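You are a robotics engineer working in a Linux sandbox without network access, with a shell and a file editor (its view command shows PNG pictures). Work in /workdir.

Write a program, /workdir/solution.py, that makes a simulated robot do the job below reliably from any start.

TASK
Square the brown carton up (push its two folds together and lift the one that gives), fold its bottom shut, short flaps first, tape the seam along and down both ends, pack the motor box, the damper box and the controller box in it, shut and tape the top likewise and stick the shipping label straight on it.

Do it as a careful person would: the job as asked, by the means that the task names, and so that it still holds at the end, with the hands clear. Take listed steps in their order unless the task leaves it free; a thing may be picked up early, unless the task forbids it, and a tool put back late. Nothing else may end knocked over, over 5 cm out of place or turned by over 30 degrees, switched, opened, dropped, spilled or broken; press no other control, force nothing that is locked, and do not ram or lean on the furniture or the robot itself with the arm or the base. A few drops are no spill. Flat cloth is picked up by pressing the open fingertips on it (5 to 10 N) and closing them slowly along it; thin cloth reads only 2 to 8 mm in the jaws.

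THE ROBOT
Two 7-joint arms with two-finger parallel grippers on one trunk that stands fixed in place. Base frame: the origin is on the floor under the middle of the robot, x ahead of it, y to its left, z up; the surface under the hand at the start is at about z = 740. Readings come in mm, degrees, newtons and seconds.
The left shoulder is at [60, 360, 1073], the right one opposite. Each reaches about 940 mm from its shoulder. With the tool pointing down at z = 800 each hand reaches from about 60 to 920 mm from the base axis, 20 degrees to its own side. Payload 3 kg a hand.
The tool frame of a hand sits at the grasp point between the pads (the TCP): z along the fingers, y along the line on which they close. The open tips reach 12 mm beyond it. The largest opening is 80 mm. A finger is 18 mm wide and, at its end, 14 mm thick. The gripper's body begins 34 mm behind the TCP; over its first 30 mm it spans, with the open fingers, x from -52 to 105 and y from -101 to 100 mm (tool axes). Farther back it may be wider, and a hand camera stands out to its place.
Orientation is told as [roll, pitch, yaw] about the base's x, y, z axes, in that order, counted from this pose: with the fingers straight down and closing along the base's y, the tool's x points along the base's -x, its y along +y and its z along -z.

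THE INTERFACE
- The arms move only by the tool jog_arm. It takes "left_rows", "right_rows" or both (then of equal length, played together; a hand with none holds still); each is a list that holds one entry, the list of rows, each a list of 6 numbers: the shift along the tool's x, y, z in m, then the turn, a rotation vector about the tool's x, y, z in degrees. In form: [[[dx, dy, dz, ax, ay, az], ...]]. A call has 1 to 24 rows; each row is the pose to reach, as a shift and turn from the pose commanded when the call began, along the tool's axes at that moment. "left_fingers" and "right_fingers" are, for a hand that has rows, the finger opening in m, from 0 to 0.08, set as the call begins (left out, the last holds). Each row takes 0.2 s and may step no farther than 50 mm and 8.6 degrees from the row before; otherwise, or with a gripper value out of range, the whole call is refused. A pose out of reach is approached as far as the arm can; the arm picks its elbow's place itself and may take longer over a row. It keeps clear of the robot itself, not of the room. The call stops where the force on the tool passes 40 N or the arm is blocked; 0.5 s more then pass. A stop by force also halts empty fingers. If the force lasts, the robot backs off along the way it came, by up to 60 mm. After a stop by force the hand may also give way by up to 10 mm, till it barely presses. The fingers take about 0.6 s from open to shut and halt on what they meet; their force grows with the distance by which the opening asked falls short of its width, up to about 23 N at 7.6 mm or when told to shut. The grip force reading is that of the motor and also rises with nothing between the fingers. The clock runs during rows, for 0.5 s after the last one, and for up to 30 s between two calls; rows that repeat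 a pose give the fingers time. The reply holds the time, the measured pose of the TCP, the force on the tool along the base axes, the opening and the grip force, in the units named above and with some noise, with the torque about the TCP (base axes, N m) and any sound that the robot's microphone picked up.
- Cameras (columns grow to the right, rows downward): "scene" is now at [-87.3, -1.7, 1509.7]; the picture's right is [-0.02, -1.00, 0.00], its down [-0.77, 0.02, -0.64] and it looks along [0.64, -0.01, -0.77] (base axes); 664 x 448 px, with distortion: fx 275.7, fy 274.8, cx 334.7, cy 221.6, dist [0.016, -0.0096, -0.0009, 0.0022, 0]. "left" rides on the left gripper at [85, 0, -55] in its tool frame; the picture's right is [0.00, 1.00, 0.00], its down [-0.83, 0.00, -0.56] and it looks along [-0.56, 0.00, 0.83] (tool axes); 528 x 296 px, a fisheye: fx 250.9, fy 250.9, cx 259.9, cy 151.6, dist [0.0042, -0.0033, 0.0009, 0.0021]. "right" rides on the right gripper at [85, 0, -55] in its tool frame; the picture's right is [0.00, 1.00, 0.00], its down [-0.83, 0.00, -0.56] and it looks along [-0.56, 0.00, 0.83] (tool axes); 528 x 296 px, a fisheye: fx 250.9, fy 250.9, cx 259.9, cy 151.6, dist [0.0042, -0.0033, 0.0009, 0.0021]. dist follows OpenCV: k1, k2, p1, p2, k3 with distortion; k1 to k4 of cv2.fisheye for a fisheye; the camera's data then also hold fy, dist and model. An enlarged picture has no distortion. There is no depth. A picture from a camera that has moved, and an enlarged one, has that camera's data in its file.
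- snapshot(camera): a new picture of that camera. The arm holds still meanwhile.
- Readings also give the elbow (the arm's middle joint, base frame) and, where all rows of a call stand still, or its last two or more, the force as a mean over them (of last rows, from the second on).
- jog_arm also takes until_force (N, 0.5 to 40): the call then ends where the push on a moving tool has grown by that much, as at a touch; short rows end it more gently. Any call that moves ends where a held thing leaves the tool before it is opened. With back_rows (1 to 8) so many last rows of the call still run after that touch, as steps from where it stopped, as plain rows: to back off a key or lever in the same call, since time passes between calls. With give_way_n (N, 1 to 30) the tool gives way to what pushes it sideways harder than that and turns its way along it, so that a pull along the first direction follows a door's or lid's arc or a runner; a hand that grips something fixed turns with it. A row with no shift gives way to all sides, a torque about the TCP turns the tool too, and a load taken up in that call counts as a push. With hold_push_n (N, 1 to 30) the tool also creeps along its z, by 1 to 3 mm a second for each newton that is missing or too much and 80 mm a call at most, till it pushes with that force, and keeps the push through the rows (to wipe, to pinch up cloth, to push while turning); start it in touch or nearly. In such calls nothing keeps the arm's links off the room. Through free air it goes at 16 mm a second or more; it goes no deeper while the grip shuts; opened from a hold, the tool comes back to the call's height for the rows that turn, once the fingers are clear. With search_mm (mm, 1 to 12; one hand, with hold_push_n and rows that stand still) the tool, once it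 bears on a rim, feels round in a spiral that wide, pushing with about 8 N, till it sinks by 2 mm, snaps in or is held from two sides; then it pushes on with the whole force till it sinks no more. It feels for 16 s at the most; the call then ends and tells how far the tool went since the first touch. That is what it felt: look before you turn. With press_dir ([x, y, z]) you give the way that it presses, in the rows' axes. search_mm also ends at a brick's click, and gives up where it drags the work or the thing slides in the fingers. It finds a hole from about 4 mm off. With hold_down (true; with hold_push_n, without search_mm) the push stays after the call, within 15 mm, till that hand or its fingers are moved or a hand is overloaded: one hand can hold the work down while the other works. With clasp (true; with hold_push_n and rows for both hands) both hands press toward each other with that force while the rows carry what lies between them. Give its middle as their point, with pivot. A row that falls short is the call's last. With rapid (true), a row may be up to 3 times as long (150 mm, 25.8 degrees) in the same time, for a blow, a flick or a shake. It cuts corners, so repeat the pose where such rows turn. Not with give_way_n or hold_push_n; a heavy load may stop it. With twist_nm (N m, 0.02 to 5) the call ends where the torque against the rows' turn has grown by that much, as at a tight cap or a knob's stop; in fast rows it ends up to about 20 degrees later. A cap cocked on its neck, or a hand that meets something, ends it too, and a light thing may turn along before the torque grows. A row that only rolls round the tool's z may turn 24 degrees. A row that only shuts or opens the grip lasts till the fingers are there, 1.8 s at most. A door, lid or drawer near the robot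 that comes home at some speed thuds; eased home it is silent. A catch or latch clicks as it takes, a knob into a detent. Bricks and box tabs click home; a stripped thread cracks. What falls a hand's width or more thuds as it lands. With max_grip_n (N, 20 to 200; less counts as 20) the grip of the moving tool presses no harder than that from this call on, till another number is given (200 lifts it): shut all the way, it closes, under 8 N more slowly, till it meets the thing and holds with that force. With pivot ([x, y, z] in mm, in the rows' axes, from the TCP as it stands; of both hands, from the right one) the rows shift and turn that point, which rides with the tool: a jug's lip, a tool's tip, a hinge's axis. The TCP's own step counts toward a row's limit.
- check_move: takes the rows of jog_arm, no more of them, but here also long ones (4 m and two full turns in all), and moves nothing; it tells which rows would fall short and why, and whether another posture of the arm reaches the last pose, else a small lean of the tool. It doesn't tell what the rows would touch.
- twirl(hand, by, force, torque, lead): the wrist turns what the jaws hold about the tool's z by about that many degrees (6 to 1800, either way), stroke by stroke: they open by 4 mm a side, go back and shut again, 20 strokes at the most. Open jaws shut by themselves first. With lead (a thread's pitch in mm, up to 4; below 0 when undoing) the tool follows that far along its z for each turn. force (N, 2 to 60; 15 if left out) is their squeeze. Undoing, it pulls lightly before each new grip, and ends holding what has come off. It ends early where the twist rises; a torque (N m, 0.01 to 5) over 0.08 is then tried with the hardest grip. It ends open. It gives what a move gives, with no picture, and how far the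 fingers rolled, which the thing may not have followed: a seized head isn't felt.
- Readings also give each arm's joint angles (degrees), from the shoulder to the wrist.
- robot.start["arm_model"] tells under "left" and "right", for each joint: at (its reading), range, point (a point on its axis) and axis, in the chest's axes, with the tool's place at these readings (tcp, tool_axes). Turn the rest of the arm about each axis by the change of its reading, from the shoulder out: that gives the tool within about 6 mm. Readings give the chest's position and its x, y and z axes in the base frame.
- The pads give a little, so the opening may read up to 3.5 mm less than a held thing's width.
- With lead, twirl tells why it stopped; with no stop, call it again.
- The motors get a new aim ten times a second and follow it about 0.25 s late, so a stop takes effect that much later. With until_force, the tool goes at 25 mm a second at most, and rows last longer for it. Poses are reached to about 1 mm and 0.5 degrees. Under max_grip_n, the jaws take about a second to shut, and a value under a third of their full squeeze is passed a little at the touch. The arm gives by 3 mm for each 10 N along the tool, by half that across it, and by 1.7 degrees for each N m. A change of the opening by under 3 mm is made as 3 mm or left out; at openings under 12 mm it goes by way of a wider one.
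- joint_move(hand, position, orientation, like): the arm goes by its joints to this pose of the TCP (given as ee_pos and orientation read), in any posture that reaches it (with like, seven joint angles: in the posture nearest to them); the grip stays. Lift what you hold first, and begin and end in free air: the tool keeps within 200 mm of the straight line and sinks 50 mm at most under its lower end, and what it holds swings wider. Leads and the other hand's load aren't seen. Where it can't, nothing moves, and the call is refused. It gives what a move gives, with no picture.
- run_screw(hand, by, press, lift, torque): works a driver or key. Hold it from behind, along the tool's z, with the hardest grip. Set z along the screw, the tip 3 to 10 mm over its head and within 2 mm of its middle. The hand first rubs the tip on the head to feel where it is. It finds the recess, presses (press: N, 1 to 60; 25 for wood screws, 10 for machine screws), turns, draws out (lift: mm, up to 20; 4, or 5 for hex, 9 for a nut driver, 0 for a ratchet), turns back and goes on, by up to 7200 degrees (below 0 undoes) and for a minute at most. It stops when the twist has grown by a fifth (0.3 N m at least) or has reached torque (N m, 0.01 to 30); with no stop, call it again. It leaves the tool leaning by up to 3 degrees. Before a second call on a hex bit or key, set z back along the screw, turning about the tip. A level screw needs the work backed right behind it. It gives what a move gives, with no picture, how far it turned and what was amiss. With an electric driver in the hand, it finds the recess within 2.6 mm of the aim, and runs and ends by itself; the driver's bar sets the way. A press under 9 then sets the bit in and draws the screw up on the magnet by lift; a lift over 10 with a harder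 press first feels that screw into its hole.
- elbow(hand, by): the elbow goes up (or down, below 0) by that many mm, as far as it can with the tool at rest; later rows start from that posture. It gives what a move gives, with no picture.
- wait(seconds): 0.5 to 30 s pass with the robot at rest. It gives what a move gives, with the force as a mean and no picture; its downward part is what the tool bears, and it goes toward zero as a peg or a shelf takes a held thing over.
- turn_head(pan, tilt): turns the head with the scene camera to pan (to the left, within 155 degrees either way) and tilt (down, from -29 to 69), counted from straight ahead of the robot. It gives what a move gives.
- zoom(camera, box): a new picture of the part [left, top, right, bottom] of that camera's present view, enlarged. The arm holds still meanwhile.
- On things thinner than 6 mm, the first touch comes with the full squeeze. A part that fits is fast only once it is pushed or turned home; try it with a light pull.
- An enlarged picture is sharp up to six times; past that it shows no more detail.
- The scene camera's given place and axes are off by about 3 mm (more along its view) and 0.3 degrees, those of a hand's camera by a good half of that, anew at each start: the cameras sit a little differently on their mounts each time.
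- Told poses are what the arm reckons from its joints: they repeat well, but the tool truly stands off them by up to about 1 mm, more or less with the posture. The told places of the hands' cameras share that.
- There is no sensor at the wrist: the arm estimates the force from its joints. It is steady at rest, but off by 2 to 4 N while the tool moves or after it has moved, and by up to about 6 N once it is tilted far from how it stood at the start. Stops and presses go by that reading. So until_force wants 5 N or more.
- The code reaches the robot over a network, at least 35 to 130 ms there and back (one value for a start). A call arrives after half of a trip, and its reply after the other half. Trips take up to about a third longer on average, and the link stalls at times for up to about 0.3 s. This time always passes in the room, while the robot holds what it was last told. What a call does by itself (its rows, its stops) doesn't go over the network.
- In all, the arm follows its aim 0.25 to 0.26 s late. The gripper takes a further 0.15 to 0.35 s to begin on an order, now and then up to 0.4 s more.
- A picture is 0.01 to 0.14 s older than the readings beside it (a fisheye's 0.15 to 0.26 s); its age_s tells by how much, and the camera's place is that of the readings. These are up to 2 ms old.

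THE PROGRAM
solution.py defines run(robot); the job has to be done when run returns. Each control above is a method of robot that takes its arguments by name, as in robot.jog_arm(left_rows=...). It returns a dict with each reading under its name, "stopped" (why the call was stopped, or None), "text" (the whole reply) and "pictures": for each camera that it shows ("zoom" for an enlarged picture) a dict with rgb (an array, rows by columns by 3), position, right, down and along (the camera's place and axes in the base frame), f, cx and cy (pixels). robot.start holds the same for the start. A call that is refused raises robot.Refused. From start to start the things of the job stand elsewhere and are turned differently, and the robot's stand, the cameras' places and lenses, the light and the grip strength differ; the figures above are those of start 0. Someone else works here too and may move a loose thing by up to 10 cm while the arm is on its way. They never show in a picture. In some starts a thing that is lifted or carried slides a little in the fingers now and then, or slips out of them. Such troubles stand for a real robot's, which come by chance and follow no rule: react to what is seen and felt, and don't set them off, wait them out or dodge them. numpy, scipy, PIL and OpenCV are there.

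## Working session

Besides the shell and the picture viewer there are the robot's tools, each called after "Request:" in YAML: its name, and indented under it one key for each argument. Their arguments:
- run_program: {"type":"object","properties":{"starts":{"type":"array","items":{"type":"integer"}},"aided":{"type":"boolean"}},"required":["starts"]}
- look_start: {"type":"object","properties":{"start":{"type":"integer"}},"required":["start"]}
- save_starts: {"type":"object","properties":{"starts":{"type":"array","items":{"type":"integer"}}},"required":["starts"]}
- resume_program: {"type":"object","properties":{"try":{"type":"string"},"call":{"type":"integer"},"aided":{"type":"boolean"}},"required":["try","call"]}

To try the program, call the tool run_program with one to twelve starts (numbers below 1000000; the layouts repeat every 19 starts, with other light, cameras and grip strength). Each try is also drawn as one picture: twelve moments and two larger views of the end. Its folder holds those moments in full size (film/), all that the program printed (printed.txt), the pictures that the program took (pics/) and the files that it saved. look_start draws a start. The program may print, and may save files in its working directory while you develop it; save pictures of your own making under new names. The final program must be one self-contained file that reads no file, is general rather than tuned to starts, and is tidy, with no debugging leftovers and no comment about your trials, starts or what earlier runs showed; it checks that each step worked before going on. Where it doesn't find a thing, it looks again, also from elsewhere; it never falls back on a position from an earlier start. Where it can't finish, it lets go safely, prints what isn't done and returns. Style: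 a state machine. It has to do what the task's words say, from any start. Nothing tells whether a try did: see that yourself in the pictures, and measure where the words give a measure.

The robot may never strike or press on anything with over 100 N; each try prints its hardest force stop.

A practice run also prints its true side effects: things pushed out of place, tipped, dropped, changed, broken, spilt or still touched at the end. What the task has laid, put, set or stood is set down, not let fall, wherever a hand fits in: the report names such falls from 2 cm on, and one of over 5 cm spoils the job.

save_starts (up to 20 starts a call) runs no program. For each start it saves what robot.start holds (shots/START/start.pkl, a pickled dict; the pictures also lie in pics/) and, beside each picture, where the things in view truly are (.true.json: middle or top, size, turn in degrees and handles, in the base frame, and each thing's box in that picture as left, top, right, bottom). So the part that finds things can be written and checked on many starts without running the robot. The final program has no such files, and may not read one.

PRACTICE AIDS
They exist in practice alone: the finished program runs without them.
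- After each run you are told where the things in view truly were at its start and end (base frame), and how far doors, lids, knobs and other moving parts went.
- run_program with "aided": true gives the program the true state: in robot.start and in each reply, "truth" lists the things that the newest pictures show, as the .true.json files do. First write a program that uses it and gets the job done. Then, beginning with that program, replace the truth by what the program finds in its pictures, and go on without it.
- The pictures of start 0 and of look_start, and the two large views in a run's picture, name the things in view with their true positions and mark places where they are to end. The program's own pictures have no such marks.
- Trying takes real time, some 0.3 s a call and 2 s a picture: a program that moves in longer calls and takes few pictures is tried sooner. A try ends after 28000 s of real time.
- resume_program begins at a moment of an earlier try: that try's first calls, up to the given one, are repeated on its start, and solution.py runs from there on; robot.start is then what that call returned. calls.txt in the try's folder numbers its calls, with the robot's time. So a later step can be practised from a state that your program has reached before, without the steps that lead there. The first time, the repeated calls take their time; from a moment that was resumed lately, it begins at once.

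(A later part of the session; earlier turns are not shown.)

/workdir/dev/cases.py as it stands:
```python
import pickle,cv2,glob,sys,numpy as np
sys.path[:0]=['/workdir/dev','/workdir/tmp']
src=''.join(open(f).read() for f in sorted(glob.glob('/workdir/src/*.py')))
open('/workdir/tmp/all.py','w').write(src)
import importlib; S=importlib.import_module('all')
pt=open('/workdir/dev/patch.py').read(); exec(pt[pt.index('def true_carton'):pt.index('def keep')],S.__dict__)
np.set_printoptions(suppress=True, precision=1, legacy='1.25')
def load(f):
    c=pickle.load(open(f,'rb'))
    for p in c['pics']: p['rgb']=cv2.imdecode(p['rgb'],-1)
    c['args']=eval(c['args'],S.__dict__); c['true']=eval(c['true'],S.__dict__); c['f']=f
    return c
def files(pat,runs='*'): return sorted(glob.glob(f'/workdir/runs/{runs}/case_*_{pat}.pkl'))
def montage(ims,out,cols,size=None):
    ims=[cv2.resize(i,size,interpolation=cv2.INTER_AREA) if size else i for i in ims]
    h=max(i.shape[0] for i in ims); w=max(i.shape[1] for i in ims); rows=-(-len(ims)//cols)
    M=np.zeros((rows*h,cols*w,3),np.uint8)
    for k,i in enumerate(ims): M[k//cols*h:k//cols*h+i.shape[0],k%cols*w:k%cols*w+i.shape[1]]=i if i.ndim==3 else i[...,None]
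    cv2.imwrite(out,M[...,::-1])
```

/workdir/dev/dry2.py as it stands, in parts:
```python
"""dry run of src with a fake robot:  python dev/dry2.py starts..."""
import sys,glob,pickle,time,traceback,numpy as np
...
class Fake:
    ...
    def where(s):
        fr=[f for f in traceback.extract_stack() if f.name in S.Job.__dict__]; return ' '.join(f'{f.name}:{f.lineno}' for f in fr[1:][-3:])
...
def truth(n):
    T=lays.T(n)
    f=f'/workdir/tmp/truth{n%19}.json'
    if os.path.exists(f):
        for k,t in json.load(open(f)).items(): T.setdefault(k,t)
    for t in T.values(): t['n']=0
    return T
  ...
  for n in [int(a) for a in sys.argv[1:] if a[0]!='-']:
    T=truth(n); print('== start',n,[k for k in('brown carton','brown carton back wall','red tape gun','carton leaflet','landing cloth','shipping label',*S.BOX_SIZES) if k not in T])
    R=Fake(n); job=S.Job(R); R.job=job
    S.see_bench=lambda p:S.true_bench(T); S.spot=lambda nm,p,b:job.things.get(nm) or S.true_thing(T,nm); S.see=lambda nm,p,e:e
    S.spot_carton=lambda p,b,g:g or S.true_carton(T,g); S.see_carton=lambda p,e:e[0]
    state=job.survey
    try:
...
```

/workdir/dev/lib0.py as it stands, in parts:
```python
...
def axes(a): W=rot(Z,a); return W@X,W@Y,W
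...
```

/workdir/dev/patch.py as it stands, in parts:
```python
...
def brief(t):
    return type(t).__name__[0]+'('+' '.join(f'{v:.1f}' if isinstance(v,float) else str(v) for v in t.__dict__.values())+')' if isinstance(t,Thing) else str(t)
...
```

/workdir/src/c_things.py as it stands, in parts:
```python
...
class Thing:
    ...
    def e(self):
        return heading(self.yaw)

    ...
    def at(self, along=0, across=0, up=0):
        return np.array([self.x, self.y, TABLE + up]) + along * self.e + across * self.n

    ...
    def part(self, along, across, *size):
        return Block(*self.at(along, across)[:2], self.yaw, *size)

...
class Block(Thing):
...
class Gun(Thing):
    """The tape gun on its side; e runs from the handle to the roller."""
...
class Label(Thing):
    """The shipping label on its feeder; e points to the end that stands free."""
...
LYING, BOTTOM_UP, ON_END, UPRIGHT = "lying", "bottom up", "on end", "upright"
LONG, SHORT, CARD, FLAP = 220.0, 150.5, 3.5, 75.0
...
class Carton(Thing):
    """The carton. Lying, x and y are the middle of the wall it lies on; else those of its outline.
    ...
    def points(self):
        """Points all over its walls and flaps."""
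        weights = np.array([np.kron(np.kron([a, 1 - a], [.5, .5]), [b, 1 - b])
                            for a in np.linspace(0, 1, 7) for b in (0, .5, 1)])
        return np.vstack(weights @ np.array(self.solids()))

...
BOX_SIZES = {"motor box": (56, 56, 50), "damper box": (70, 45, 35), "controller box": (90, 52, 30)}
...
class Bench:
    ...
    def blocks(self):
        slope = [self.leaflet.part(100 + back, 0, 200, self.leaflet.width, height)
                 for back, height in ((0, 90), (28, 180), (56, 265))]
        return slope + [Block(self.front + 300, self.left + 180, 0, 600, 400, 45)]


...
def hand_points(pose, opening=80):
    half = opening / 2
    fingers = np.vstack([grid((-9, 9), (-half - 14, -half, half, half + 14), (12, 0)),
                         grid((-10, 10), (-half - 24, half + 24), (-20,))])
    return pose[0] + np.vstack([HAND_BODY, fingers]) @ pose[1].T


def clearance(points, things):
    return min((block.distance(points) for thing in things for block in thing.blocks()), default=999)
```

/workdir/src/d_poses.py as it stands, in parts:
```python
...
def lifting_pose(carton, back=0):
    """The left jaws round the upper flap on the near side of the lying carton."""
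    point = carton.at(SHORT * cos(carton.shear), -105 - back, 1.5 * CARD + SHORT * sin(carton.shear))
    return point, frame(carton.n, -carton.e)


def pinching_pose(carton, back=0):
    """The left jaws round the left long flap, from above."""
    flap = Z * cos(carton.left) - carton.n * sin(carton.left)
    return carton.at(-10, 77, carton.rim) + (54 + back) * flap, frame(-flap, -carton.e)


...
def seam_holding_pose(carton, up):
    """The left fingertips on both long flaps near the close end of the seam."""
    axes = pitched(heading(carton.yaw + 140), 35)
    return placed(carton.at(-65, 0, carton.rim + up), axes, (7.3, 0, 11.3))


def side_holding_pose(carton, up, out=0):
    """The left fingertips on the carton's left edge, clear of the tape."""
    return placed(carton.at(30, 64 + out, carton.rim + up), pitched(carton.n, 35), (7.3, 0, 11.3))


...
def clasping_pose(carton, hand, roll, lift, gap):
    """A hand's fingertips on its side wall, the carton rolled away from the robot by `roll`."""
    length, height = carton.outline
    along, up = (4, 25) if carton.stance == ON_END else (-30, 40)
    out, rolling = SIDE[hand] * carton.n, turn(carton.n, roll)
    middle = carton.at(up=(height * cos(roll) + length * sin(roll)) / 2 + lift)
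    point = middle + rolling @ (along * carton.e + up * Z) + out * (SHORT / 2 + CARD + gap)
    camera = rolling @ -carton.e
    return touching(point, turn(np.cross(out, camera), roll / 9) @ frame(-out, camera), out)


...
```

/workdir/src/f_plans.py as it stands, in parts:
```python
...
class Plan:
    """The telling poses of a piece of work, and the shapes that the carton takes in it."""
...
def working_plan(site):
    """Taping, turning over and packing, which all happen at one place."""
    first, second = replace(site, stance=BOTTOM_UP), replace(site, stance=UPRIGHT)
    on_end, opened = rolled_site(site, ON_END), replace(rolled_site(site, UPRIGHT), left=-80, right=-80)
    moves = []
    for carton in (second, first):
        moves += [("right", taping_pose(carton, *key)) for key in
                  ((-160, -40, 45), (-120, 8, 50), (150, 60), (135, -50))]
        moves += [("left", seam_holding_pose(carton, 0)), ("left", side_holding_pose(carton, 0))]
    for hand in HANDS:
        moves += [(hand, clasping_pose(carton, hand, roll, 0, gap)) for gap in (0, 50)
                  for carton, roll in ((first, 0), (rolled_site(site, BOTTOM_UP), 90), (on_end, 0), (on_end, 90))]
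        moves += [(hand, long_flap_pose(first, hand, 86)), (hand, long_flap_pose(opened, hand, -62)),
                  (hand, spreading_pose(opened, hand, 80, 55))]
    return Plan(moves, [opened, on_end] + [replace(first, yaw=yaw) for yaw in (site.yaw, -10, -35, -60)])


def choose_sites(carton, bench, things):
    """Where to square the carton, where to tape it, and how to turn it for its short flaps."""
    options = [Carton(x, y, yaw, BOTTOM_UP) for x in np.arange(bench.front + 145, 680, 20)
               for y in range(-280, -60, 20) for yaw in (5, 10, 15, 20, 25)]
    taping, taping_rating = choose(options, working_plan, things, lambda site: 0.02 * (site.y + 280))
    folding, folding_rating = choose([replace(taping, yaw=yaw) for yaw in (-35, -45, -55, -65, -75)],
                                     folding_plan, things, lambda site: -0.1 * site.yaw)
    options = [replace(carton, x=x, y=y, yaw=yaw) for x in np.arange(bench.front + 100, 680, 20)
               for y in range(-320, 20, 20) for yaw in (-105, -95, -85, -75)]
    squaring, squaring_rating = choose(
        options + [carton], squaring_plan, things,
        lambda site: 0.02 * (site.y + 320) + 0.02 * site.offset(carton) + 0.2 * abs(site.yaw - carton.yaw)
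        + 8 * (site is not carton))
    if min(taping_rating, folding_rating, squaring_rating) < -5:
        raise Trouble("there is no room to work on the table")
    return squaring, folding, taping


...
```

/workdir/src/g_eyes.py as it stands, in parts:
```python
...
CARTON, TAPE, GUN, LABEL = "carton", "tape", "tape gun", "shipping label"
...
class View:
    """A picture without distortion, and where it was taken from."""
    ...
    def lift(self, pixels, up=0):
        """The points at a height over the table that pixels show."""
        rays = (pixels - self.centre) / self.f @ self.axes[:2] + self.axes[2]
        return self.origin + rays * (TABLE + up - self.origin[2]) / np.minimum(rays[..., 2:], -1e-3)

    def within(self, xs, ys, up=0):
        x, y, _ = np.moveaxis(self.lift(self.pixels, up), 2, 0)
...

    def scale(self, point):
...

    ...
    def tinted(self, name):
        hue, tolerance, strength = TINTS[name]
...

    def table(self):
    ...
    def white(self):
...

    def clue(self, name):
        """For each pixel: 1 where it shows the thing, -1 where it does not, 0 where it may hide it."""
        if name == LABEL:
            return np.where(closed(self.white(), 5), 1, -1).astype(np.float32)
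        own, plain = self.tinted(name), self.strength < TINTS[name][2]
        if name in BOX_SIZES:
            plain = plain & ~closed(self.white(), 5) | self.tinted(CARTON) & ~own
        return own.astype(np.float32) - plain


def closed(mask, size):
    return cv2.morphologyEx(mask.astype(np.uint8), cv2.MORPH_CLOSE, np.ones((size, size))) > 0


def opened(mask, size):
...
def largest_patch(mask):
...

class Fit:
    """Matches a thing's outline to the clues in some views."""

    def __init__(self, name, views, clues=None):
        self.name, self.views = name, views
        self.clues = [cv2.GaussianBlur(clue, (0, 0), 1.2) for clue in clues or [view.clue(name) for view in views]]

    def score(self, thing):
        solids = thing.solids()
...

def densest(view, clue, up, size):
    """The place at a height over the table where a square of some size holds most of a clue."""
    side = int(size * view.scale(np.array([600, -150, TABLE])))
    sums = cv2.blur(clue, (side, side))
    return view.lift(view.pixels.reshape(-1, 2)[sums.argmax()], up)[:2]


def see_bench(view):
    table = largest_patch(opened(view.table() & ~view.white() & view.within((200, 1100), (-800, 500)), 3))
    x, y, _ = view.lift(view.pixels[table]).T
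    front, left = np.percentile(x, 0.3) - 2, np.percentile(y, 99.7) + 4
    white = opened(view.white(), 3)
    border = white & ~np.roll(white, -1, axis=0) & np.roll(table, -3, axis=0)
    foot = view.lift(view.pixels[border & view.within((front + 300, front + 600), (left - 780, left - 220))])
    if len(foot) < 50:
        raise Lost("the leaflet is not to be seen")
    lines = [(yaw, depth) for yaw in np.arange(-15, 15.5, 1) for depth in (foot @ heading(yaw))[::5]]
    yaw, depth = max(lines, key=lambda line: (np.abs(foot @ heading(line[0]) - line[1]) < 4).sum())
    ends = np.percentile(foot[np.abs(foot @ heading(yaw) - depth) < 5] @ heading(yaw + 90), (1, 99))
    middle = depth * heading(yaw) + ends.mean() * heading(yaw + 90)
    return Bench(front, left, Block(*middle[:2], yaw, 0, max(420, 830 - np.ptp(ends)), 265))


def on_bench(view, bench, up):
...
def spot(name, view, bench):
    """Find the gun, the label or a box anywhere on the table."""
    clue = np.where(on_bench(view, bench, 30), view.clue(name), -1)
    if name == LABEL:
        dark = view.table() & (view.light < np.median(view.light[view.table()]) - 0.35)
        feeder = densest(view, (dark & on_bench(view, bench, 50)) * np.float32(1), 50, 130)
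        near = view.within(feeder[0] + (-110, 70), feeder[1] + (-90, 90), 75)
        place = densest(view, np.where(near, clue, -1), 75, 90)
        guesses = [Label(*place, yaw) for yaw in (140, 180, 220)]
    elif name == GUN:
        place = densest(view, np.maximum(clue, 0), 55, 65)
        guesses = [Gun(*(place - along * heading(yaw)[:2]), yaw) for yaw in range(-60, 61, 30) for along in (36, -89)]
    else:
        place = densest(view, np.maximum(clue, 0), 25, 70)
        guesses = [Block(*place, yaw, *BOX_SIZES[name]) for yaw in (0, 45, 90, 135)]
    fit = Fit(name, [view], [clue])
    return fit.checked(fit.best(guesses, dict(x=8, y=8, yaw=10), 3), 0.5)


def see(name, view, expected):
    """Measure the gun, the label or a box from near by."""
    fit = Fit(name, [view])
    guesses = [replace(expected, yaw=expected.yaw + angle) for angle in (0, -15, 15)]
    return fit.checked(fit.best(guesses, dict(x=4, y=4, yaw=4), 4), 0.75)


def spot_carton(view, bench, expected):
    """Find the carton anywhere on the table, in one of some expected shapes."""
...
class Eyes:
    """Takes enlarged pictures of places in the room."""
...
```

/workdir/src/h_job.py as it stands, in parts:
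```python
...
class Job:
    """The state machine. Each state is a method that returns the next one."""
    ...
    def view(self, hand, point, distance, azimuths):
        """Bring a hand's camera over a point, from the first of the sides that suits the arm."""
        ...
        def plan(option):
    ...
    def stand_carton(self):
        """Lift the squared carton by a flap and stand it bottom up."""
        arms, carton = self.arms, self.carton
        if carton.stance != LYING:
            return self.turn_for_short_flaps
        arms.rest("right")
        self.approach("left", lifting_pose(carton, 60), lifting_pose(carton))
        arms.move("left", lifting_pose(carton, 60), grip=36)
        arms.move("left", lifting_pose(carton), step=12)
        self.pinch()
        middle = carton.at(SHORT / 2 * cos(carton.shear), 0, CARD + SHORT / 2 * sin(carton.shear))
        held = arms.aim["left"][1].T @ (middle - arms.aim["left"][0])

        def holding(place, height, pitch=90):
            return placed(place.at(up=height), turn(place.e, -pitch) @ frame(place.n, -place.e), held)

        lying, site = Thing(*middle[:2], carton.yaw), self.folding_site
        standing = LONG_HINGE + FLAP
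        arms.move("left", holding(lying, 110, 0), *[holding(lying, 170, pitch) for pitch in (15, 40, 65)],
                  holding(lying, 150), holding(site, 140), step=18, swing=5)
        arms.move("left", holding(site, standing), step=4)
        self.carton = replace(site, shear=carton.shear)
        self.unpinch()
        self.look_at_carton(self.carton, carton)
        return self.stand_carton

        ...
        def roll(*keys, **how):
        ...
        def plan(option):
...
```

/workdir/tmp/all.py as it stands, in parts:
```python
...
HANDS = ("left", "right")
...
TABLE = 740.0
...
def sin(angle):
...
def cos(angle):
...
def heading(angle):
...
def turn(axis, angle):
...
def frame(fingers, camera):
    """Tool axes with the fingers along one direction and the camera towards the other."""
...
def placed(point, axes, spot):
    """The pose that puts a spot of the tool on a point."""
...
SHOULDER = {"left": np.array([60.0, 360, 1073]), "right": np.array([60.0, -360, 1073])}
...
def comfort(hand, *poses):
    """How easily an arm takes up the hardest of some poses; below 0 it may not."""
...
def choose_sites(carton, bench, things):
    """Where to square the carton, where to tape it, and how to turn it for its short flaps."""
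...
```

```bash
cd /workdir; python - <<'EOF'
s=open('src/g_eyes.py').read()
s=s.replace('''        if name in BOX_SIZES:
            plain = plain & ~closed(self.white(), 5) | self.tinted(CARTON) & ~own
        return own.astype(np.float32) - plain
''','''        own &= where
        if name in BOX_SIZES:
            own = filled(own & largest_patch(closed(opened(own, 2), self.f // 25)))
            plain |= self.tinted(CARTON)
        return np.where(own, 1, np.where(plain, -1, 0)).astype(np.float32)
''').replace("def clue(self, name):","def clue(self, name, where=True):").replace("np.where(closed(self.white(), 5), 1, -1)","np.where(closed(self.white() & where, 5), 1, -1)")
s=s.replace("np.ones((size, size))","np.ones((int(size),) * 2)")
s=s.replace('''class Fit:''','''def filled(mask):
    hull = np.zeros(mask.shape, np.uint8)
    if mask.any():
        cv2.fillConvexPoly(hull, cv2.convexHull(cv2.findNonZero(mask.astype(np.uint8))), 1)
    return hull > 0


class Fit:''')
s=s.replace('''def densest(view, clue, up, size):
    """The place at a height over the table where a square of some size holds most of a clue."""
    side = int(size * view.scale(np.array([600, -150, TABLE])))
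    sums = cv2.blur(clue, (side, side))
    return view.lift(view.pixels.reshape(-1, 2)[sums.argmax()], up)[:2]
''','''def density(view, mask, size):
    """The share of a mask in a square of some size on the table, round each pixel."""
    return cv2.blur(mask.astype(np.float32), (int(size * view.scale(np.array([600, -150, TABLE]))),) * 2)


def peak(view, values, up):
    return view.lift(view.pixels.reshape(-1, 2)[values.argmax()], up)[:2]
''')
a=s.index('    clue = np.where(on_bench(view, bench, 30)'); b=s.index('    fit = Fit(name, [view], [clue])')
s=s[:a]+'''    clue = view.clue(name, on_bench(view, bench, 30))
    if name == LABEL:
        dark = view.light < np.median(view.light[view.table()]) - 0.4
        place = peak(view, density(view, clue > 0, 65) ** 2 * density(view, dark & view.table(), 150), 75)
        guesses = [Label(*place, yaw) for yaw in (140, 180, 220)]
    elif name == GUN:
        place = peak(view, density(view, clue > 0, 65), 55)
        guesses = [Gun(*(place - along * heading(yaw)[:2]), yaw) for yaw in range(-60, 61, 30) for along in (36, -89)]
    else:
        place = peak(view, density(view, clue > 0, 70), 25)
        guesses = [Block(*place, yaw, *BOX_SIZES[name]) for yaw in (0, 45, 90, 135)]
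'''+s[b:]
s=s.replace("np.roll(table, -3, axis=0)","np.roll(view.table() & ~white, -3, axis=0)")
s=s.replace('''    fit = Fit(name, [view])
    guesses = [replace(expected''','''    fit = Fit(name, [view], [view.clue(name, view.within(expected.x + np.array([-200, 200]), expected.y + np.array([-110, 110]), 40))])
    guesses = [replace(expected''')
open('src/g_eyes.py','w').write(s)
s=open('src/c_things.py').read()
s=s.replace("self.left + 180, 0, 600, 400, 45","self.left + 210, 0, 600, 400, 45")
open('src/c_things.py','w').write(s)
EOF
python dev/v_scene.py '06[23]*' | cut -c1-200
```

```text
19 b 7,-18 leaf 763,-161,5,420 (83,5) |tap 6,5,-2 0.93 |shi 8,4,0 1.00 |mot 6,4,5 0.88 |dam 12,7,-1 0.89 |con 6,3,1 0.95 |c 7,5,0 0.98 2.3s
20 b 6,-30 leaf 706,-152,-6,420 (87,-1) |tap 6,-6,-2 0.92 |shi 5,-7,-1 0.99 |mot 22,-5,2 0.71 |dam 8,-6,-3 0.86 |con 6,-8,-1 0.90 |c 5,-4,-1 0.99 2.2s
21 b 3,-27 leaf 750,-235,-4,420 (89,-0) |tap 3,-5,-1 0.93 |shi 1,-5,1 0.99 |mot 12,-6,-3 0.74 |dam 2,-6,-5 0.73 |con 1,-5,1 0.96 |c 2,-6,0 0.99 2.2s
22 b 6,-21 leaf 829,-323,2,420 |tap ? 0.93 |shi 6,1,0 0.99 |mot 4,-1,-2 0.93 |dam 4,-1,1 0.91 |con 2,-1,0 0.86 |c 7,-0,-1 0.99 2.2s
23 b 3,-14 leaf 873,-149,0,420 (82,-5) |tap 8,4,-1 0.94 |shi 3,8,2 0.98 |mot 7,4,5 0.82 |dam 5,7,-1 0.91 |con 1,6,0 0.97 |c 4,4,0 0.98 2.3s
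25 b -2,-17 leaf 954,-312,0,423 |tap -6,14,-2 0.91 |shi -6,5,1 0.96 |mot -4,5,-4 0.97 |dam -4,5,5 0.91 |con -7,5,0 0.93 |c -4,7,0 0.97 2.3s
26 b 0,-25 leaf 777,-80,0,420 |tap 2,-8,-2 0.93 |shi 1,-3,0 0.97 |mot 3,-3,2 0.97 |dam -2,-3,2 0.90 |con -1,-4,0 0.97 |c -0,-6,-1 0.98 2.6s
27 b 0,-22 leaf 873,-257,-1,420 |tap ? 0.92 |shi -1,-0,1 1.00 |mot -1,-3,5 0.90 |dam 0,-5,-3 0.92 |con -2,-4,-1 0.92 |c 3,-3,-1 0.98 2.3s
28 b -0,-22 leaf 853,-144,5,420 |tap 0,6,0 0.92 |shi -6,2,1 1.00 |mot -5,2,-0 0.76 |dam -5,-2,5 0.93 |con -4,1,5 0.84 |c -2,3,0 0.96 2.3s
29 b 2,-17 leaf 811,-208,1,496 (90,-43) |tap 0,7,-1 0.93 |shi 1,5,-0 0.99 |mot 0,4,5 0.89 |dam 0,4,-0 0.89 |con -1,3,0 0.93 |c 1,5,-1 0.98 2.0s
30 b -8,-26 leaf 887,-256,-7,420 |tap ? 0.91 |shi -9,-3,-1 0.99 |mot -8,-4,-2 0.96 |dam -4,-2,-5 0.88 |con -7,-4,-2 0.95 |c -8,-3,-1 0.97 1.9s
31 b -5,-26 leaf 796,-238,0,420 |tap -4,-1,-2 0.90 |shi -11,-4,1 1.00 |mot -7,-6,-4 0.86 |dam -6,-6,2 0.86 |con -12,-6,-2 0.91 |c ? 0.98 2.1s
32 b 6,-26 leaf 906,-326,0,420 |tap 10,-17,-5 0.89 |shi 8,-5,0 0.99 |mot 4,-8,-3 0.94 |dam 6,-5,-5 0.89 |con 10,-8,-1 0.86 |c ? 0.99 2.0s
33 b -0,-20 leaf 957,-312,-1,420 |tap ? 0.91 |shi -1,2,0 0.99 |mot -1,2,-2 0.88 |dam -3,1,2 0.95 |con -4,1,2 0.80 |c -3,0,0 0.96 2.0s
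34 b 3,-18 leaf 905,-280,7,445 |tap 1,8,-1 0.93 |shi 4,3,0 1.00 |mot 8,3,3 0.78 |dam 2,2,0 0.95 |con 4,3,-0 0.93 |c 4,5,0 0.98 2.2s
35 b 6,-21 leaf 872,-233,2,434 |tap 6,3,1 0.93 |shi 4,1,-1 0.98 |mot 10,-6,-6 0.84 |dam 2,-0,1 0.73 |con 8,1,4 0.81 |c 5,2,0 0.99 2.0s
36 b 5,-15 leaf 748,-309,0,420 (86,-6) |tap 6,6,-2 0.93 |shi 4,6,0 0.99 |mot 4,7,9 0.84 |dam 1,5,4 0.93 |con 3,4,-1 0.92 |c 5,7,0 0.99 2.0s
37 b -4,-24 leaf 693,-169,-2,420 (99,1) |tap -4,-1,-1 0.94 |shi -6,-2,0 0.99 |mot -5,-3,1 0.97 |dam -5,-2,0 0.95 |con -3,-4,-2 0.90 |c -4,-2,0 0.98 1.9s
```

View /workdir/tmp/m0.png

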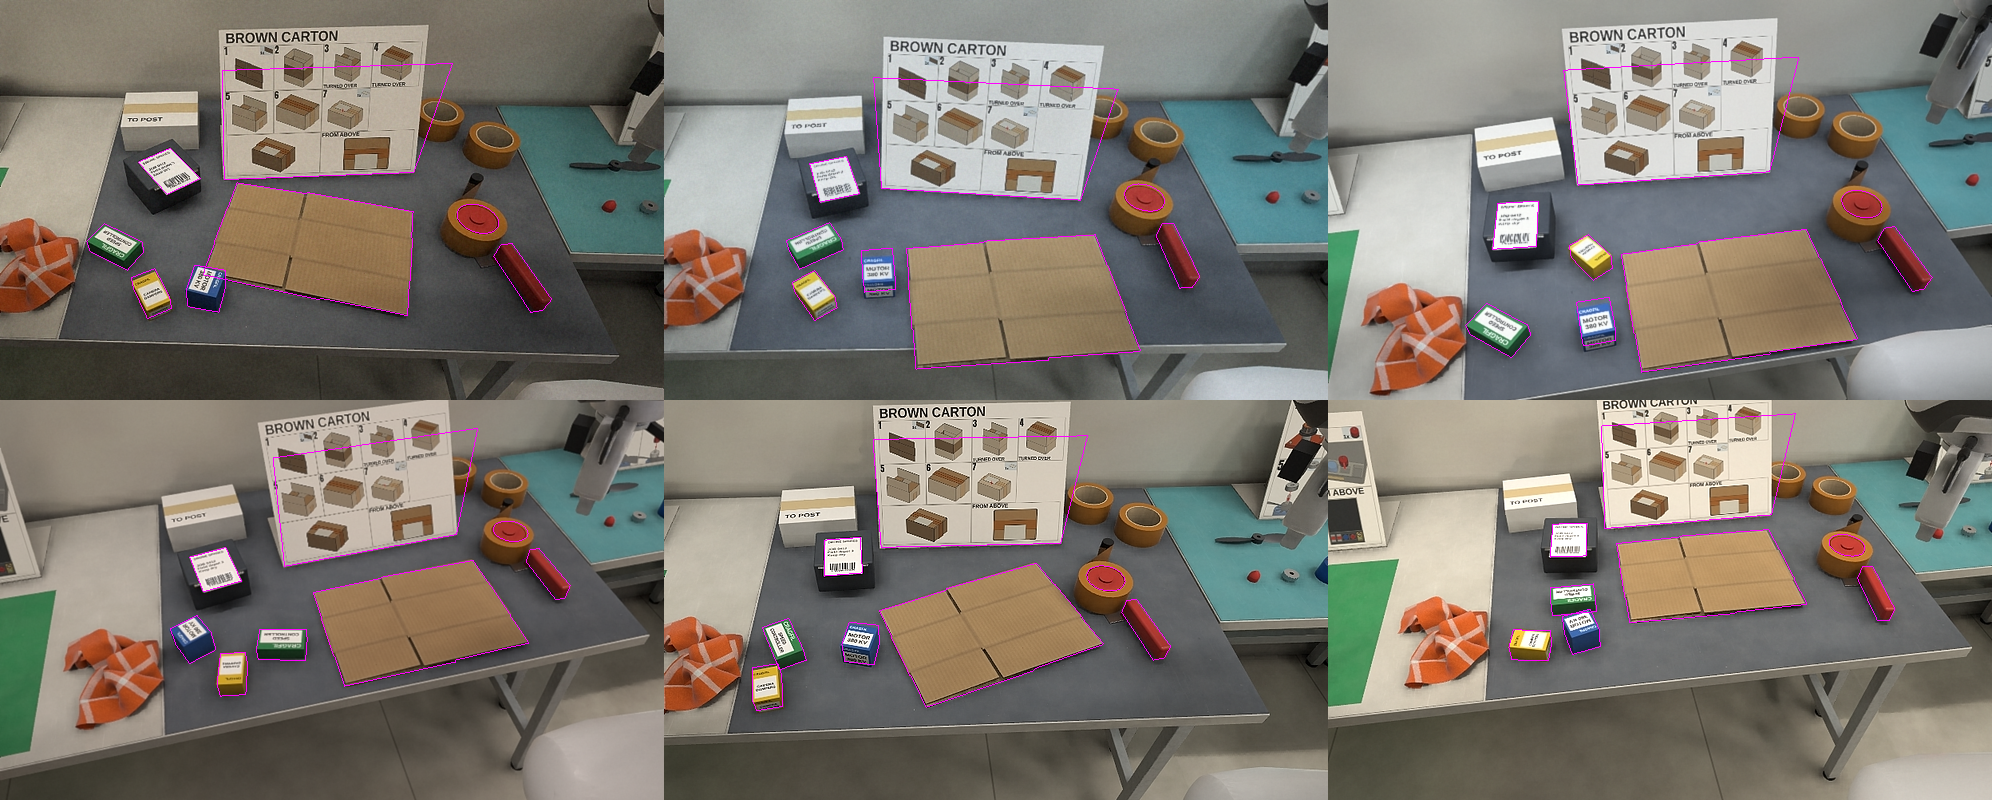

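```bash
cd /workdir; python - <<'EOF'
s=open('src/c_things.py').read()
s=s.replace('''        slope = [self.leaflet.part(100 + back, 0, 200, self.leaflet.width, height)
                 for back, height in ((0, 90), (28, 180), (56, 265))]''','''        slope = [self.leaflet.part(100 + 0.64 * (height - 54), 0, 200, self.leaflet.width, height)
                 for height in range(54, 271, 54)]''')
open('src/c_things.py','w').write(s)
import sys; sys.path.insert(0,'dev')
from cases import *
D={}
for f in files('see_bench','06[123]*'):
    c=load(f); n=int(f.split('start')[1].split('/')[0])%19; v=S.View(c['pics'][0]); b=S.see_bench(v)
    D[n]=dict(bench=b,carton=S.spot_carton(v,b,[S.Carton(0,0,-95,S.LYING,2)]),things={nm:S.spot(nm,v,b) for nm in (S.GUN,S.LABEL,*S.BOX_SIZES)})
open('tmp/layouts.txt','w').write(repr(D))
s=open('dev/dry2.py').read()
a=s.index("    T=truth(n)"); b=s.index("    state=job.survey")
s=s[:a]+'''    D=eval(open('/workdir/tmp/layouts.txt').read(),S.__dict__)[n]; print('== start',n,'front',round(D['bench'].front),'left',round(D['bench'].left),'leaf',round(D['bench'].leaflet.x),'gun',S.brief(D['things'][S.GUN]),'lab',S.brief(D['things'][S.LABEL]))
    R=Fake(n); job=S.Job(R); R.job=job; S.Eyes.close_up=lambda *a:None
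    S.see_bench=lambda p:D['bench']; S.spot=lambda nm,p,b:job.things.get(nm) or D['things'][nm]; S.see=lambda nm,p,e:e
    S.spot_carton=lambda p,b,g:job.carton or D['carton']; S.see_carton=lambda p,e:e[0]
'''+s[b:]
open('dev/dry2.py','w').write(s)
EOF
timeout 550 python dev/dry2.py 5 -v
```

```text
== start 5 front 388 left 164 leaf 848 gun G(605.5 -641.7 15.0) lab L(698.2 -27.3 165.0 75)
survey 2 0 8.0s
    C(607.3 -259.2 -85.0 lying 2 0 0 0 0) -> C(507.7 -220 -85 lying C(532.7 -260 -35 botto C(532.7 -260 15 bottom 8.0s ratings [30, 38, 10]
clear_table 29 148 1.8s
    mot B(486.6 -45.2 40.0 5 -> B(682.7 88.9 -45 56 ; dam B(477.2 50.0 -47.5 7 -> B(457.7 103.9 -90 70; con B(581.8 103.1 -95.0  -> B(551.8 51.2 -95.0 9; 1.8s
slide_carton 38 183 0.1s
    look_at_carton:1076 view:1058 JM gap (44, 'AB', 'AB')
slide_carton 40 183 0.0s
square 52 329 0.2s
    approach:1006 JM gap (-6, 'WA', 'SU')
     gap ((-11, 'WA', 'SU'), 0)
     gap ((76, 'FW', 'SU'), 0)
     gap ((54, 'WA', 'SU'), 2)
    unpinch:1271 rise:1018 left margin 8 row 2/2 [48, 50, -3, 38, 2, 91, 12] sw -2
stand_carton 65 391 0.1s
stand_carton 65 391 0.0s
turn_for_short_flaps 65 391 0.0s
     gap ((24, 'H1H2', 'H1H2'), 9)
     gap ((61, 'H1H2', 'H1H2'), 0)
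     gap ((70, 'H1H2', 'H1H2'), 0)
fold_short_flaps 74 515 0.2s
turn_for_long_flaps 85 554 0.1s
turn_for_long_flaps 85 554 0.0s
    swing_long_flaps:1315 gap ((55, 'BT', 'BT'), 9)
    swing_long_flaps:1317 gap ((55, 'BT', 'BT'), 0)
fold_long_flaps 93 644 0.1s
     right clear -1 tape gun
tape 125 930 0.5s
roll_over 136 1040 0.2s
roll_over 147 1156 0.2s
roll_over 147 1156 0.0s
    approach_both:1010 approach:1006 JM gap (82, 'BT', 'BT')
spread_flaps 155 1230 0.1s
spread_flaps 155 1230 0.0s
pack 170 1312 0.2s
pack 185 1389 0.2s
pack 200 1460 0.1s
pack 200 1460 0.0s
raise_flaps 208 1544 0.1s
raise_flaps 208 1544 0.0s
turn_for_short_flaps 219 1579 0.1s
turn_for_short_flaps 219 1579 0.0s
     gap ((16, 'H1H2', 'H1H2'), 9)
     gap ((59, 'H1H2', 'H1H2'), 0)
     gap ((71, 'H1H2', 'H1H2'), 1)
fold_short_flaps 228 1703 0.2s
turn_for_long_flaps 239 1743 0.1s
turn_for_long_flaps 239 1743 0.0s
    swing_long_flaps:1315 gap ((51, 'BT', 'BT'), 10)
    swing_long_flaps:1317 gap ((63, 'BT', 'BT'), 1)
fold_long_flaps 247 1837 0.1s
tape 279 2119 0.5s
stick_label 293 2206 0.2s
rub_label 301 2277 0.1s
    calls 301 rows 2277/workdir/tmp/all.py:548: UserWarning: Gimbal lock detected. Setting third angle to zero since it is not possible to uniquely determine all angles.
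  self.settle(self.robot.jog_arm(**call), aims)
```

```bash
cd /workdir; python - <<'EOF'
s=open('src/c_things.py').read()
s=s.replace('''        return slope + [Block(self.front + 300, self.left + 210, 0, 600, 400, 45)]''','''        columns = [Block(*SHOULDER[hand][:2], 0, 220, 220, 600) for hand in HANDS]
        return slope + columns + [Block(self.front + 300, self.left + 210, 0, 600, 400, 45)]''')
open('src/c_things.py','w').write(s)
EOF
cat > dev/sites.py <<'EOF'
import sys; sys.path.insert(0,'/workdir/dev')
from cases import *
import time
from multiprocessing import Pool
L=eval(open('/workdir/tmp/layouts.txt').read(),S.__dict__)
def why(plan,D):
    th=dict(bench=D['bench'],gun=D['things'][S.GUN],lab=D['things'][S.LABEL])
    cl=min([(S.clearance(S.hand_points(p,plan.opening),[t]),k,f'm{i}') for k,t in th.items() for i,(h,p) in enumerate(plan.moves)]+[(S.clearance(s.points(),[t]),k,f's{i}') for k,t in th.items() for i,s in enumerate(plan.shapes)])
    co=min((S.comfort(h,p),h[0],i) for i,(h,p) in enumerate(plan.moves))
    return f'cl {cl[0]:.0f} {cl[1]} {cl[2]} co {co[0]:.0f} {co[1]}{co[2]}'
def one(n):
    D=L[n]; t=time.process_time()
    try: st=S.choose_sites(D['carton'],D['bench'],[D['bench'],D['things'][S.GUN],D['things'][S.LABEL]])
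    except S.Trouble as e: return f'{n} {e}'
    c=D['carton']; b=D['bench']
    return f"{n:2d} f{b.front:.0f} lf{b.leaflet.x:.0f} {c.x:.0f},{c.y:.0f},{c.yaw:.0f} "+' '.join(f'| {x.x:.0f},{x.y:.0f},{x.yaw:.0f} {why(f(x),D)}' for f,x in zip((S.squaring_plan,S.folding_plan,S.working_plan),st))+f' {time.process_time()-t:.0f}s'
if __name__=='__main__':
    for r in Pool(2).imap(one,[int(a) for a in sys.argv[1:]] or range(19)): print(r)
EOF
OMP_NUM_THREADS=1 python dev/sites.py
```

```text
 0 f342 lf763 583,-59,-103 | 502,-20,-75 cl 33 gun m0 co 32 l4 | 507,-120,-35 cl 81 bench m7 co 24 l4 | 507,-120,25 cl 5 gun m30 co 10 r6 11s
 1 f341 lf706 436,-110,-87 | 501,-80,-85 cl 20 lab s3 co 30 r1 | 486,-180,-35 cl 30 bench m7 co 31 l4 | 486,-180,25 cl 11 bench m3 co 11 l12 11s
 2 f288 lf750 425,-194,-91 | 488,-200,-95 cl 13 bench m6 co 20 r1 | 513,-240,-35 cl 51 bench m7 co 36 l5 | 513,-240,15 cl 5 gun m30 co 10 r6 14s
3 there is no room to work on the table
 4 f388 lf873 583,-85,-70 | 548,-40,-85 cl 30 gun m0 co 38 l4 | 553,-120,-35 cl 85 gun m7 co 29 l4 | 553,-120,25 cl 10 gun m29 co 18 r6 8s
 5 f388 lf848 607,-259,-85 | 488,-120,-85 cl 28 lab s0 co 26 r1 | 533,-260,-35 cl 129 bench m7 co 38 l5 | 533,-260,15 cl 6 lab m15 co 15 r6 9s
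6 there is no room to work on the table
 7 f335 lf777 513,-44,-84 | 455,-20,-75 cl 19 gun m0 co 29 l4 | 480,-80,-75 cl 51 gun m7 co 21 l4 | 480,-80,25 cl 5 bench m0 co 3 r6 11s
8 there is no room to work on the table
 9 f385 lf853 636,-91,-77 | 505,-20,-75 cl 20 gun m0 co 33 l4 | 530,-120,-35 cl 109 gun m7 co 26 l4 | 530,-120,25 cl 5 gun m30 co 14 r6 9s
10 f337 lf811 612,-229,-75 | 597,-240,-75 cl 10 lab s3 co 34 l6 | 542,-280,-35 cl 90 bench m7 co 28 l8 | 542,-280,5 cl 2 lab m19 co 6 r0 11s
11 there is no room to work on the table
12 f330 lf796 592,-214,-141 | 530,-200,-95 cl 17 bench m5 co 28 r1 | 495,-180,-35 cl 115 bench m7 co 32 l4 | 495,-180,25 cl 9 lab m19 co 12 l12 11s
13 f441 lf906 720,-244,-137 | 581,-260,-105 cl 27 lab s3 co 32 r1 | 586,-260,-35 cl 132 bench m7 co 12 l8 | 586,-260,15 cl 13 lab m19 co 22 r6 5s
14 there is no room to work on the table
15 f438 lf905 727,-153,-93 | 558,-80,-85 cl 40 lab s0 co 38 l4 | 583,-160,-35 cl 131 bench m7 co 29 l5 | 583,-160,25 cl 14 gun m30 co 21 r8 6s
16 f391 lf872 529,-111,-83 | 511,-40,-75 cl 22 lab s0 co 33 l4 | 536,-140,-35 cl 101 lab s0 co 30 l4 | 536,-140,25 cl 9 lab m15 co 16 r6 9s
17 f290 lf748 470,-233,-90 | 410,-140,-85 cl 9 bench m6 co 12 r1 | 475,-280,-35 cl 90 bench m7 co 37 l5 | 475,-280,25 cl -1 lab m19 co 2 l12 14s
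18 there is no room to work on the table
```

```bash
cd /workdir; sed -i 's/squaring_rating) < -5:/squaring_rating) < -50:/' src/f_plans.py; OMP_NUM_THREADS=1 python dev/sites.py 3 6 8 11 14 18; python - <<'EOF'
import sys; sys.path.insert(0,'/workdir/dev')
from cases import *
L=eval(open('/workdir/tmp/layouts.txt').read(),S.__dict__)
for n in range(19):
    D=L[n]; b=D['bench']; print(n,f"front {b.front:.0f} left {b.left:.0f} leaf {b.leaflet.x:.0f}",S.brief(D['things'][S.GUN]),S.brief(D['things'][S.LABEL]))
EOF
```

```text
3 there is no room to work on the table
6 there is no room to work on the table
8 there is no room to work on the table
11 there is no room to work on the table
14 there is no room to work on the table
18 f281 lf693 519,-69,-86 | 421,0,-75 cl 30 lab s0 co 26 r1 | 486,-140,-35 cl 29 bench m7 co 25 l4 | 486,-140,20 cl -6 lab m19 co 2 r6 13s
0 front 342 left 312 leaf 763 G(559.9 -456.7 12.5) L(687.6 156.0 217.5 75)
1 front 341 left 300 leaf 706 G(598.3 -472.7 1.2) L(679.2 145.8 196.2 75)
2 front 288 left 203 leaf 750 G(521.4 -572.0 3.8) L(596.3 96.9 175.0 75)
3 front 441 left 159 leaf 829 G(716.8 -629.8 1.2) L(759.9 33.7 190.0 75)
4 front 388 left 316 leaf 873 G(657.2 -418.7 11.2) L(754.3 133.4 185.0 75)
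5 front 388 left 164 leaf 848 G(605.5 -641.7 15.0) L(698.2 -27.3 165.0 75)
6 front 483 left 163 leaf 954 G(712.9 -619.0 -7.5) L(825.7 -11.7 175.0 75)
7 front 335 left 355 leaf 777 G(600.7 -378.8 2.5) L(637.8 175.3 185.0 75)
8 front 485 left 208 leaf 873 G(750.1 -621.8 3.8) L(833.8 79.8 150.0 75)
9 front 385 left 308 leaf 853 G(596.3 -452.8 31.2) L(707.3 155.1 173.8 75)
10 front 337 left 213 leaf 811 G(560.0 -618.7 1.2) L(615.9 40.7 182.5 75)
11 front 427 left 204 leaf 887 G(667.9 -625.3 0) L(724.3 68.0 186.2 75)
12 front 330 left 204 leaf 796 G(583.4 -584.9 -15.0) L(655.8 73.9 215.0 75)
13 front 441 left 154 leaf 906 G(658.8 -644.7 0.0) L(748.0 -0.4 180.0 75)
14 front 485 left 160 leaf 957 G(720.1 -592.2 10.0) L(794.9 61.9 205.0 75)
15 front 438 left 212 leaf 905 G(660.5 -564.8 10.0) L(770.5 59.0 185.0 75)
16 front 391 left 259 leaf 872 G(594.9 -523.3 20.0) L(707.2 41.0 170.0 75)
17 front 290 left 165 leaf 748 G(505.1 -622.1 2.5) L(593.6 11.1 180.0 75)
18 front 281 left 306 leaf 693 G(505.2 -469.7 23.8) L(612.7 129.2 216.2 75)
```

```bash
cd /workdir; sed -i 's/squaring_rating) < -50:/squaring_rating) < -500:/' src/f_plans.py; OMP_NUM_THREADS=1 python dev/sites.py 3 6 8 11 14; sed -i 's/squaring_rating) < -500:/squaring_rating) < -5:/' src/f_plans.py
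```

```text
 3 f441 lf829 594,-268,-89 | 621,-260,-85 cl 22 lab s3 co 39 l4 | 586,-280,-35 cl 65 bench m7 co -100 l8 | 586,-280,15 cl 22 gun m30 co 24 r6 5s
 6 f483 lf954 759,-228,-91 | 623,-240,-85 cl 25 gun m0 co 39 l4 | 628,-240,-35 cl 138 bench m7 co -100 l8 | 628,-240,10 cl 14 gun m30 co 21 r6 3s
 8 f485 lf873 713,-215,-107 | 625,-220,-95 cl 36 bench m6 co 40 r0 | 630,-280,-35 cl 60 bench m7 co -100 l8 | 630,-280,5 cl 23 gun m30 co 19 r6 3s
11 f427 lf887 587,-275,-95 | 627,-260,-95 cl 27 lab m4 co 35 l3 | 572,-280,-35 cl 113 bench m7 co -100 l8 | 572,-280,15 cl 12 gun m30 co 22 r6 5s
14 f485 lf957 588,-304,-75 | 625,-220,-95 cl 30 lab s3 co 40 r0 | 630,-280,-35 cl 96 gun m7 co -100 l8 | 630,-280,5 cl 12 gun m30 co 19 r6 3s
```

```bash
cd /workdir; python - <<'EOF'
s=open('src/d_poses.py').read()
s=s.replace('''    point = carton.at(SHORT * cos(carton.shear), -105 - back, 1.5 * CARD + SHORT * sin(carton.shear))
    return point, frame(carton.n, -carton.e)
''','''    point = carton.at(SHORT * cos(carton.shear), -107, 1.5 * CARD + SHORT * sin(carton.shear))
    return placed(point, frame(heading(carton.yaw + 75), -carton.e), (0, 0, back))
''')
s=s.replace('''    return carton.at(-10, 77, carton.rim) + (54 + back) * flap, frame(-flap, -carton.e)
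''','''    axes = frame(carton.e * sin(15) - flap * cos(15), -carton.e)
    return placed(carton.at(-10, 77, carton.rim) + 56 * flap, axes, (0, 0, back))
''')
s=s.replace("(4, 25) if carton.stance == ON_END","(-3, 25) if carton.stance == ON_END").replace("roll / 9)","roll / 8)")
open('src/d_poses.py','w').write(s)
s=open('src/h_job.py').read()
s=s.replace('''turn(place.e, -pitch) @ frame(place.n, -place.e), held)''','''turn(place.e, -pitch) @ turn(Z, place.yaw - carton.yaw) @ axes, held)''')
s=s.replace('''        held = arms.aim["left"][1].T @ (middle - arms.aim["left"][0])
''','''        point, axes = arms.aim["left"]
        held = axes.T @ (middle - point)
''')
open('src/h_job.py','w').write(s)
s=open('src/f_plans.py').read()
s=s.replace('''        moves += [("left", seam_holding_pose(carton, 0)), ("left", side_holding_pose(carton, 0))]
''','''        moves += [("left", pose) for pose in
                  (seam_holding_pose(carton, 0), side_holding_pose(carton, 0), pinching_pose(carton, 50))]
''')
s=s.replace("clasping_pose(carton, hand, roll, 0, gap)) for gap in (0, 50)","clasping_pose(carton, hand, roll, *key)) for key in ((0, 10), (20, 50))")
s=s.replace('''    return Plan(moves, [opened, on_end] +''','''    moves += [("left", pinching_pose(replace(first, yaw=-45), 50))]
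    return Plan(moves, [opened, on_end] +''')
open('src/f_plans.py','w').write(s)
EOF
OMP_NUM_THREADS=1 python dev/sites.py
```

```text
 0 f342 lf763 583,-59,-103 | 502,-20,-75 cl 33 gun m0 co 32 l4 | 547,-120,-35 cl 43 bench m7 co 28 l4 | 547,-120,25 cl 16 gun m28 co 17 r7 10s
 1 f341 lf706 436,-110,-87 | 481,-60,-75 cl 22 bench s0 co 32 l4 | 486,-180,-35 cl 30 bench m7 co 31 l4 | 486,-180,25 cl 11 bench m3 co 11 r7 10s
 2 f288 lf750 425,-194,-91 | 448,-140,-75 cl 17 lab s3 co 26 r2 | 533,-240,-35 cl 33 bench m7 co 34 l5 | 533,-240,20 cl 16 gun m28 co 18 r7 13s
 3 f441 lf829 594,-268,-89 | 601,-260,-95 cl 33 lab s3 co 37 l5 | 586,-280,-35 cl 65 bench m7 co 39 l5 | 586,-280,15 cl 29 gun m25 co 24 r7 4s
 4 f388 lf873 583,-85,-70 | 548,-60,-85 cl 33 gun m0 co 35 l4 | 573,-100,-35 cl 100 gun m7 co 29 l4 | 573,-100,25 cl 16 gun m28 co 20 r7 8s
 5 f388 lf848 607,-259,-85 | 508,-200,-85 cl 16 lab s2 co 31 r1 | 533,-280,-35 cl 129 bench m7 co 38 l5 | 533,-280,15 cl 15 lab m17 co 17 r7 8s
 6 f483 lf954 759,-228,-91 | 623,-240,-85 cl 25 gun m0 co 39 l4 | 628,-240,-45 cl 151 gun m7 co 34 l5 | 628,-240,10 cl 27 gun m28 co 21 r7 3s
 7 f335 lf777 513,-44,-84 | 455,-20,-75 cl 19 gun m0 co 29 l4 | 500,-80,-75 cl 43 gun m7 co 24 l5 | 500,-80,25 cl 8 lab m17 co 7 r7 11s
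 8 f485 lf873 713,-215,-107 | 645,-220,-85 cl 29 gun m0 co 40 l4 | 630,-280,-35 cl 60 bench m7 co 29 r2 | 630,-280,5 cl 29 gun m25 co 19 r7 3s
 9 f385 lf853 636,-91,-77 | 505,-20,-75 cl 20 gun m0 co 33 l4 | 550,-120,-35 cl 104 gun m7 co 29 l4 | 550,-120,25 cl 13 gun m29 co 17 r7 9s
10 f337 lf811 612,-229,-75 | 437,-140,-75 cl 18 bench m5 co 24 r1 | 562,-280,-35 cl 72 bench m7 co 39 l5 | 562,-280,15 cl 14 lab m17 co 21 r7 11s
11 f427 lf887 587,-275,-95 | 587,-260,-95 cl 28 gun m0 co 38 l5 | 592,-280,-35 cl 96 bench m7 co 37 l5 | 592,-280,15 cl 19 gun m25 co 25 r7 4s
12 f330 lf796 592,-214,-141 | 530,-200,-95 cl 18 lab s3 co 28 r1 | 595,-260,-35 cl 25 bench m7 co 38 l5 | 595,-260,15 cl 15 gun m29 co 23 r7 12s
13 f441 lf906 720,-244,-137 | 581,-280,-95 cl 23 bench m6 co 39 l5 | 586,-280,-35 cl 132 bench m7 co 39 l5 | 586,-280,15 cl 19 gun m25 co 24 r7 4s
14 f485 lf957 588,-304,-75 | 605,-200,-85 cl 34 gun m0 co 38 l4 | 630,-280,-35 cl 96 gun m7 co 29 r2 | 630,-280,5 cl 22 gun m31 co 19 r7 3s
15 f438 lf905 727,-153,-93 | 558,-200,-85 cl 27 gun m0 co 37 l4 | 583,-240,-35 cl 108 gun m7 co 39 l5 | 583,-240,20 cl 16 gun m28 co 24 l14 6s
16 f391 lf872 529,-111,-83 | 511,-100,-75 cl 21 gun m0 co 32 l4 | 536,-160,-35 cl 119 lab s0 co 33 l4 | 536,-160,25 cl 15 lab m17 co 17 r7 9s
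17 f290 lf748 470,-233,-90 | 470,-240,-95 cl 10 lab m4 co 17 r1 | 515,-280,-35 cl 53 bench m7 co 39 l5 | 515,-280,15 cl 13 lab m17 co 15 r7 14s
18 f281 lf693 519,-69,-86 | 421,0,-75 cl 30 lab s0 co 26 r1 | 486,-140,-35 cl 29 bench m7 co 25 l4 | 486,-140,25 cl 5 gun m29 co 8 r0 14s
```

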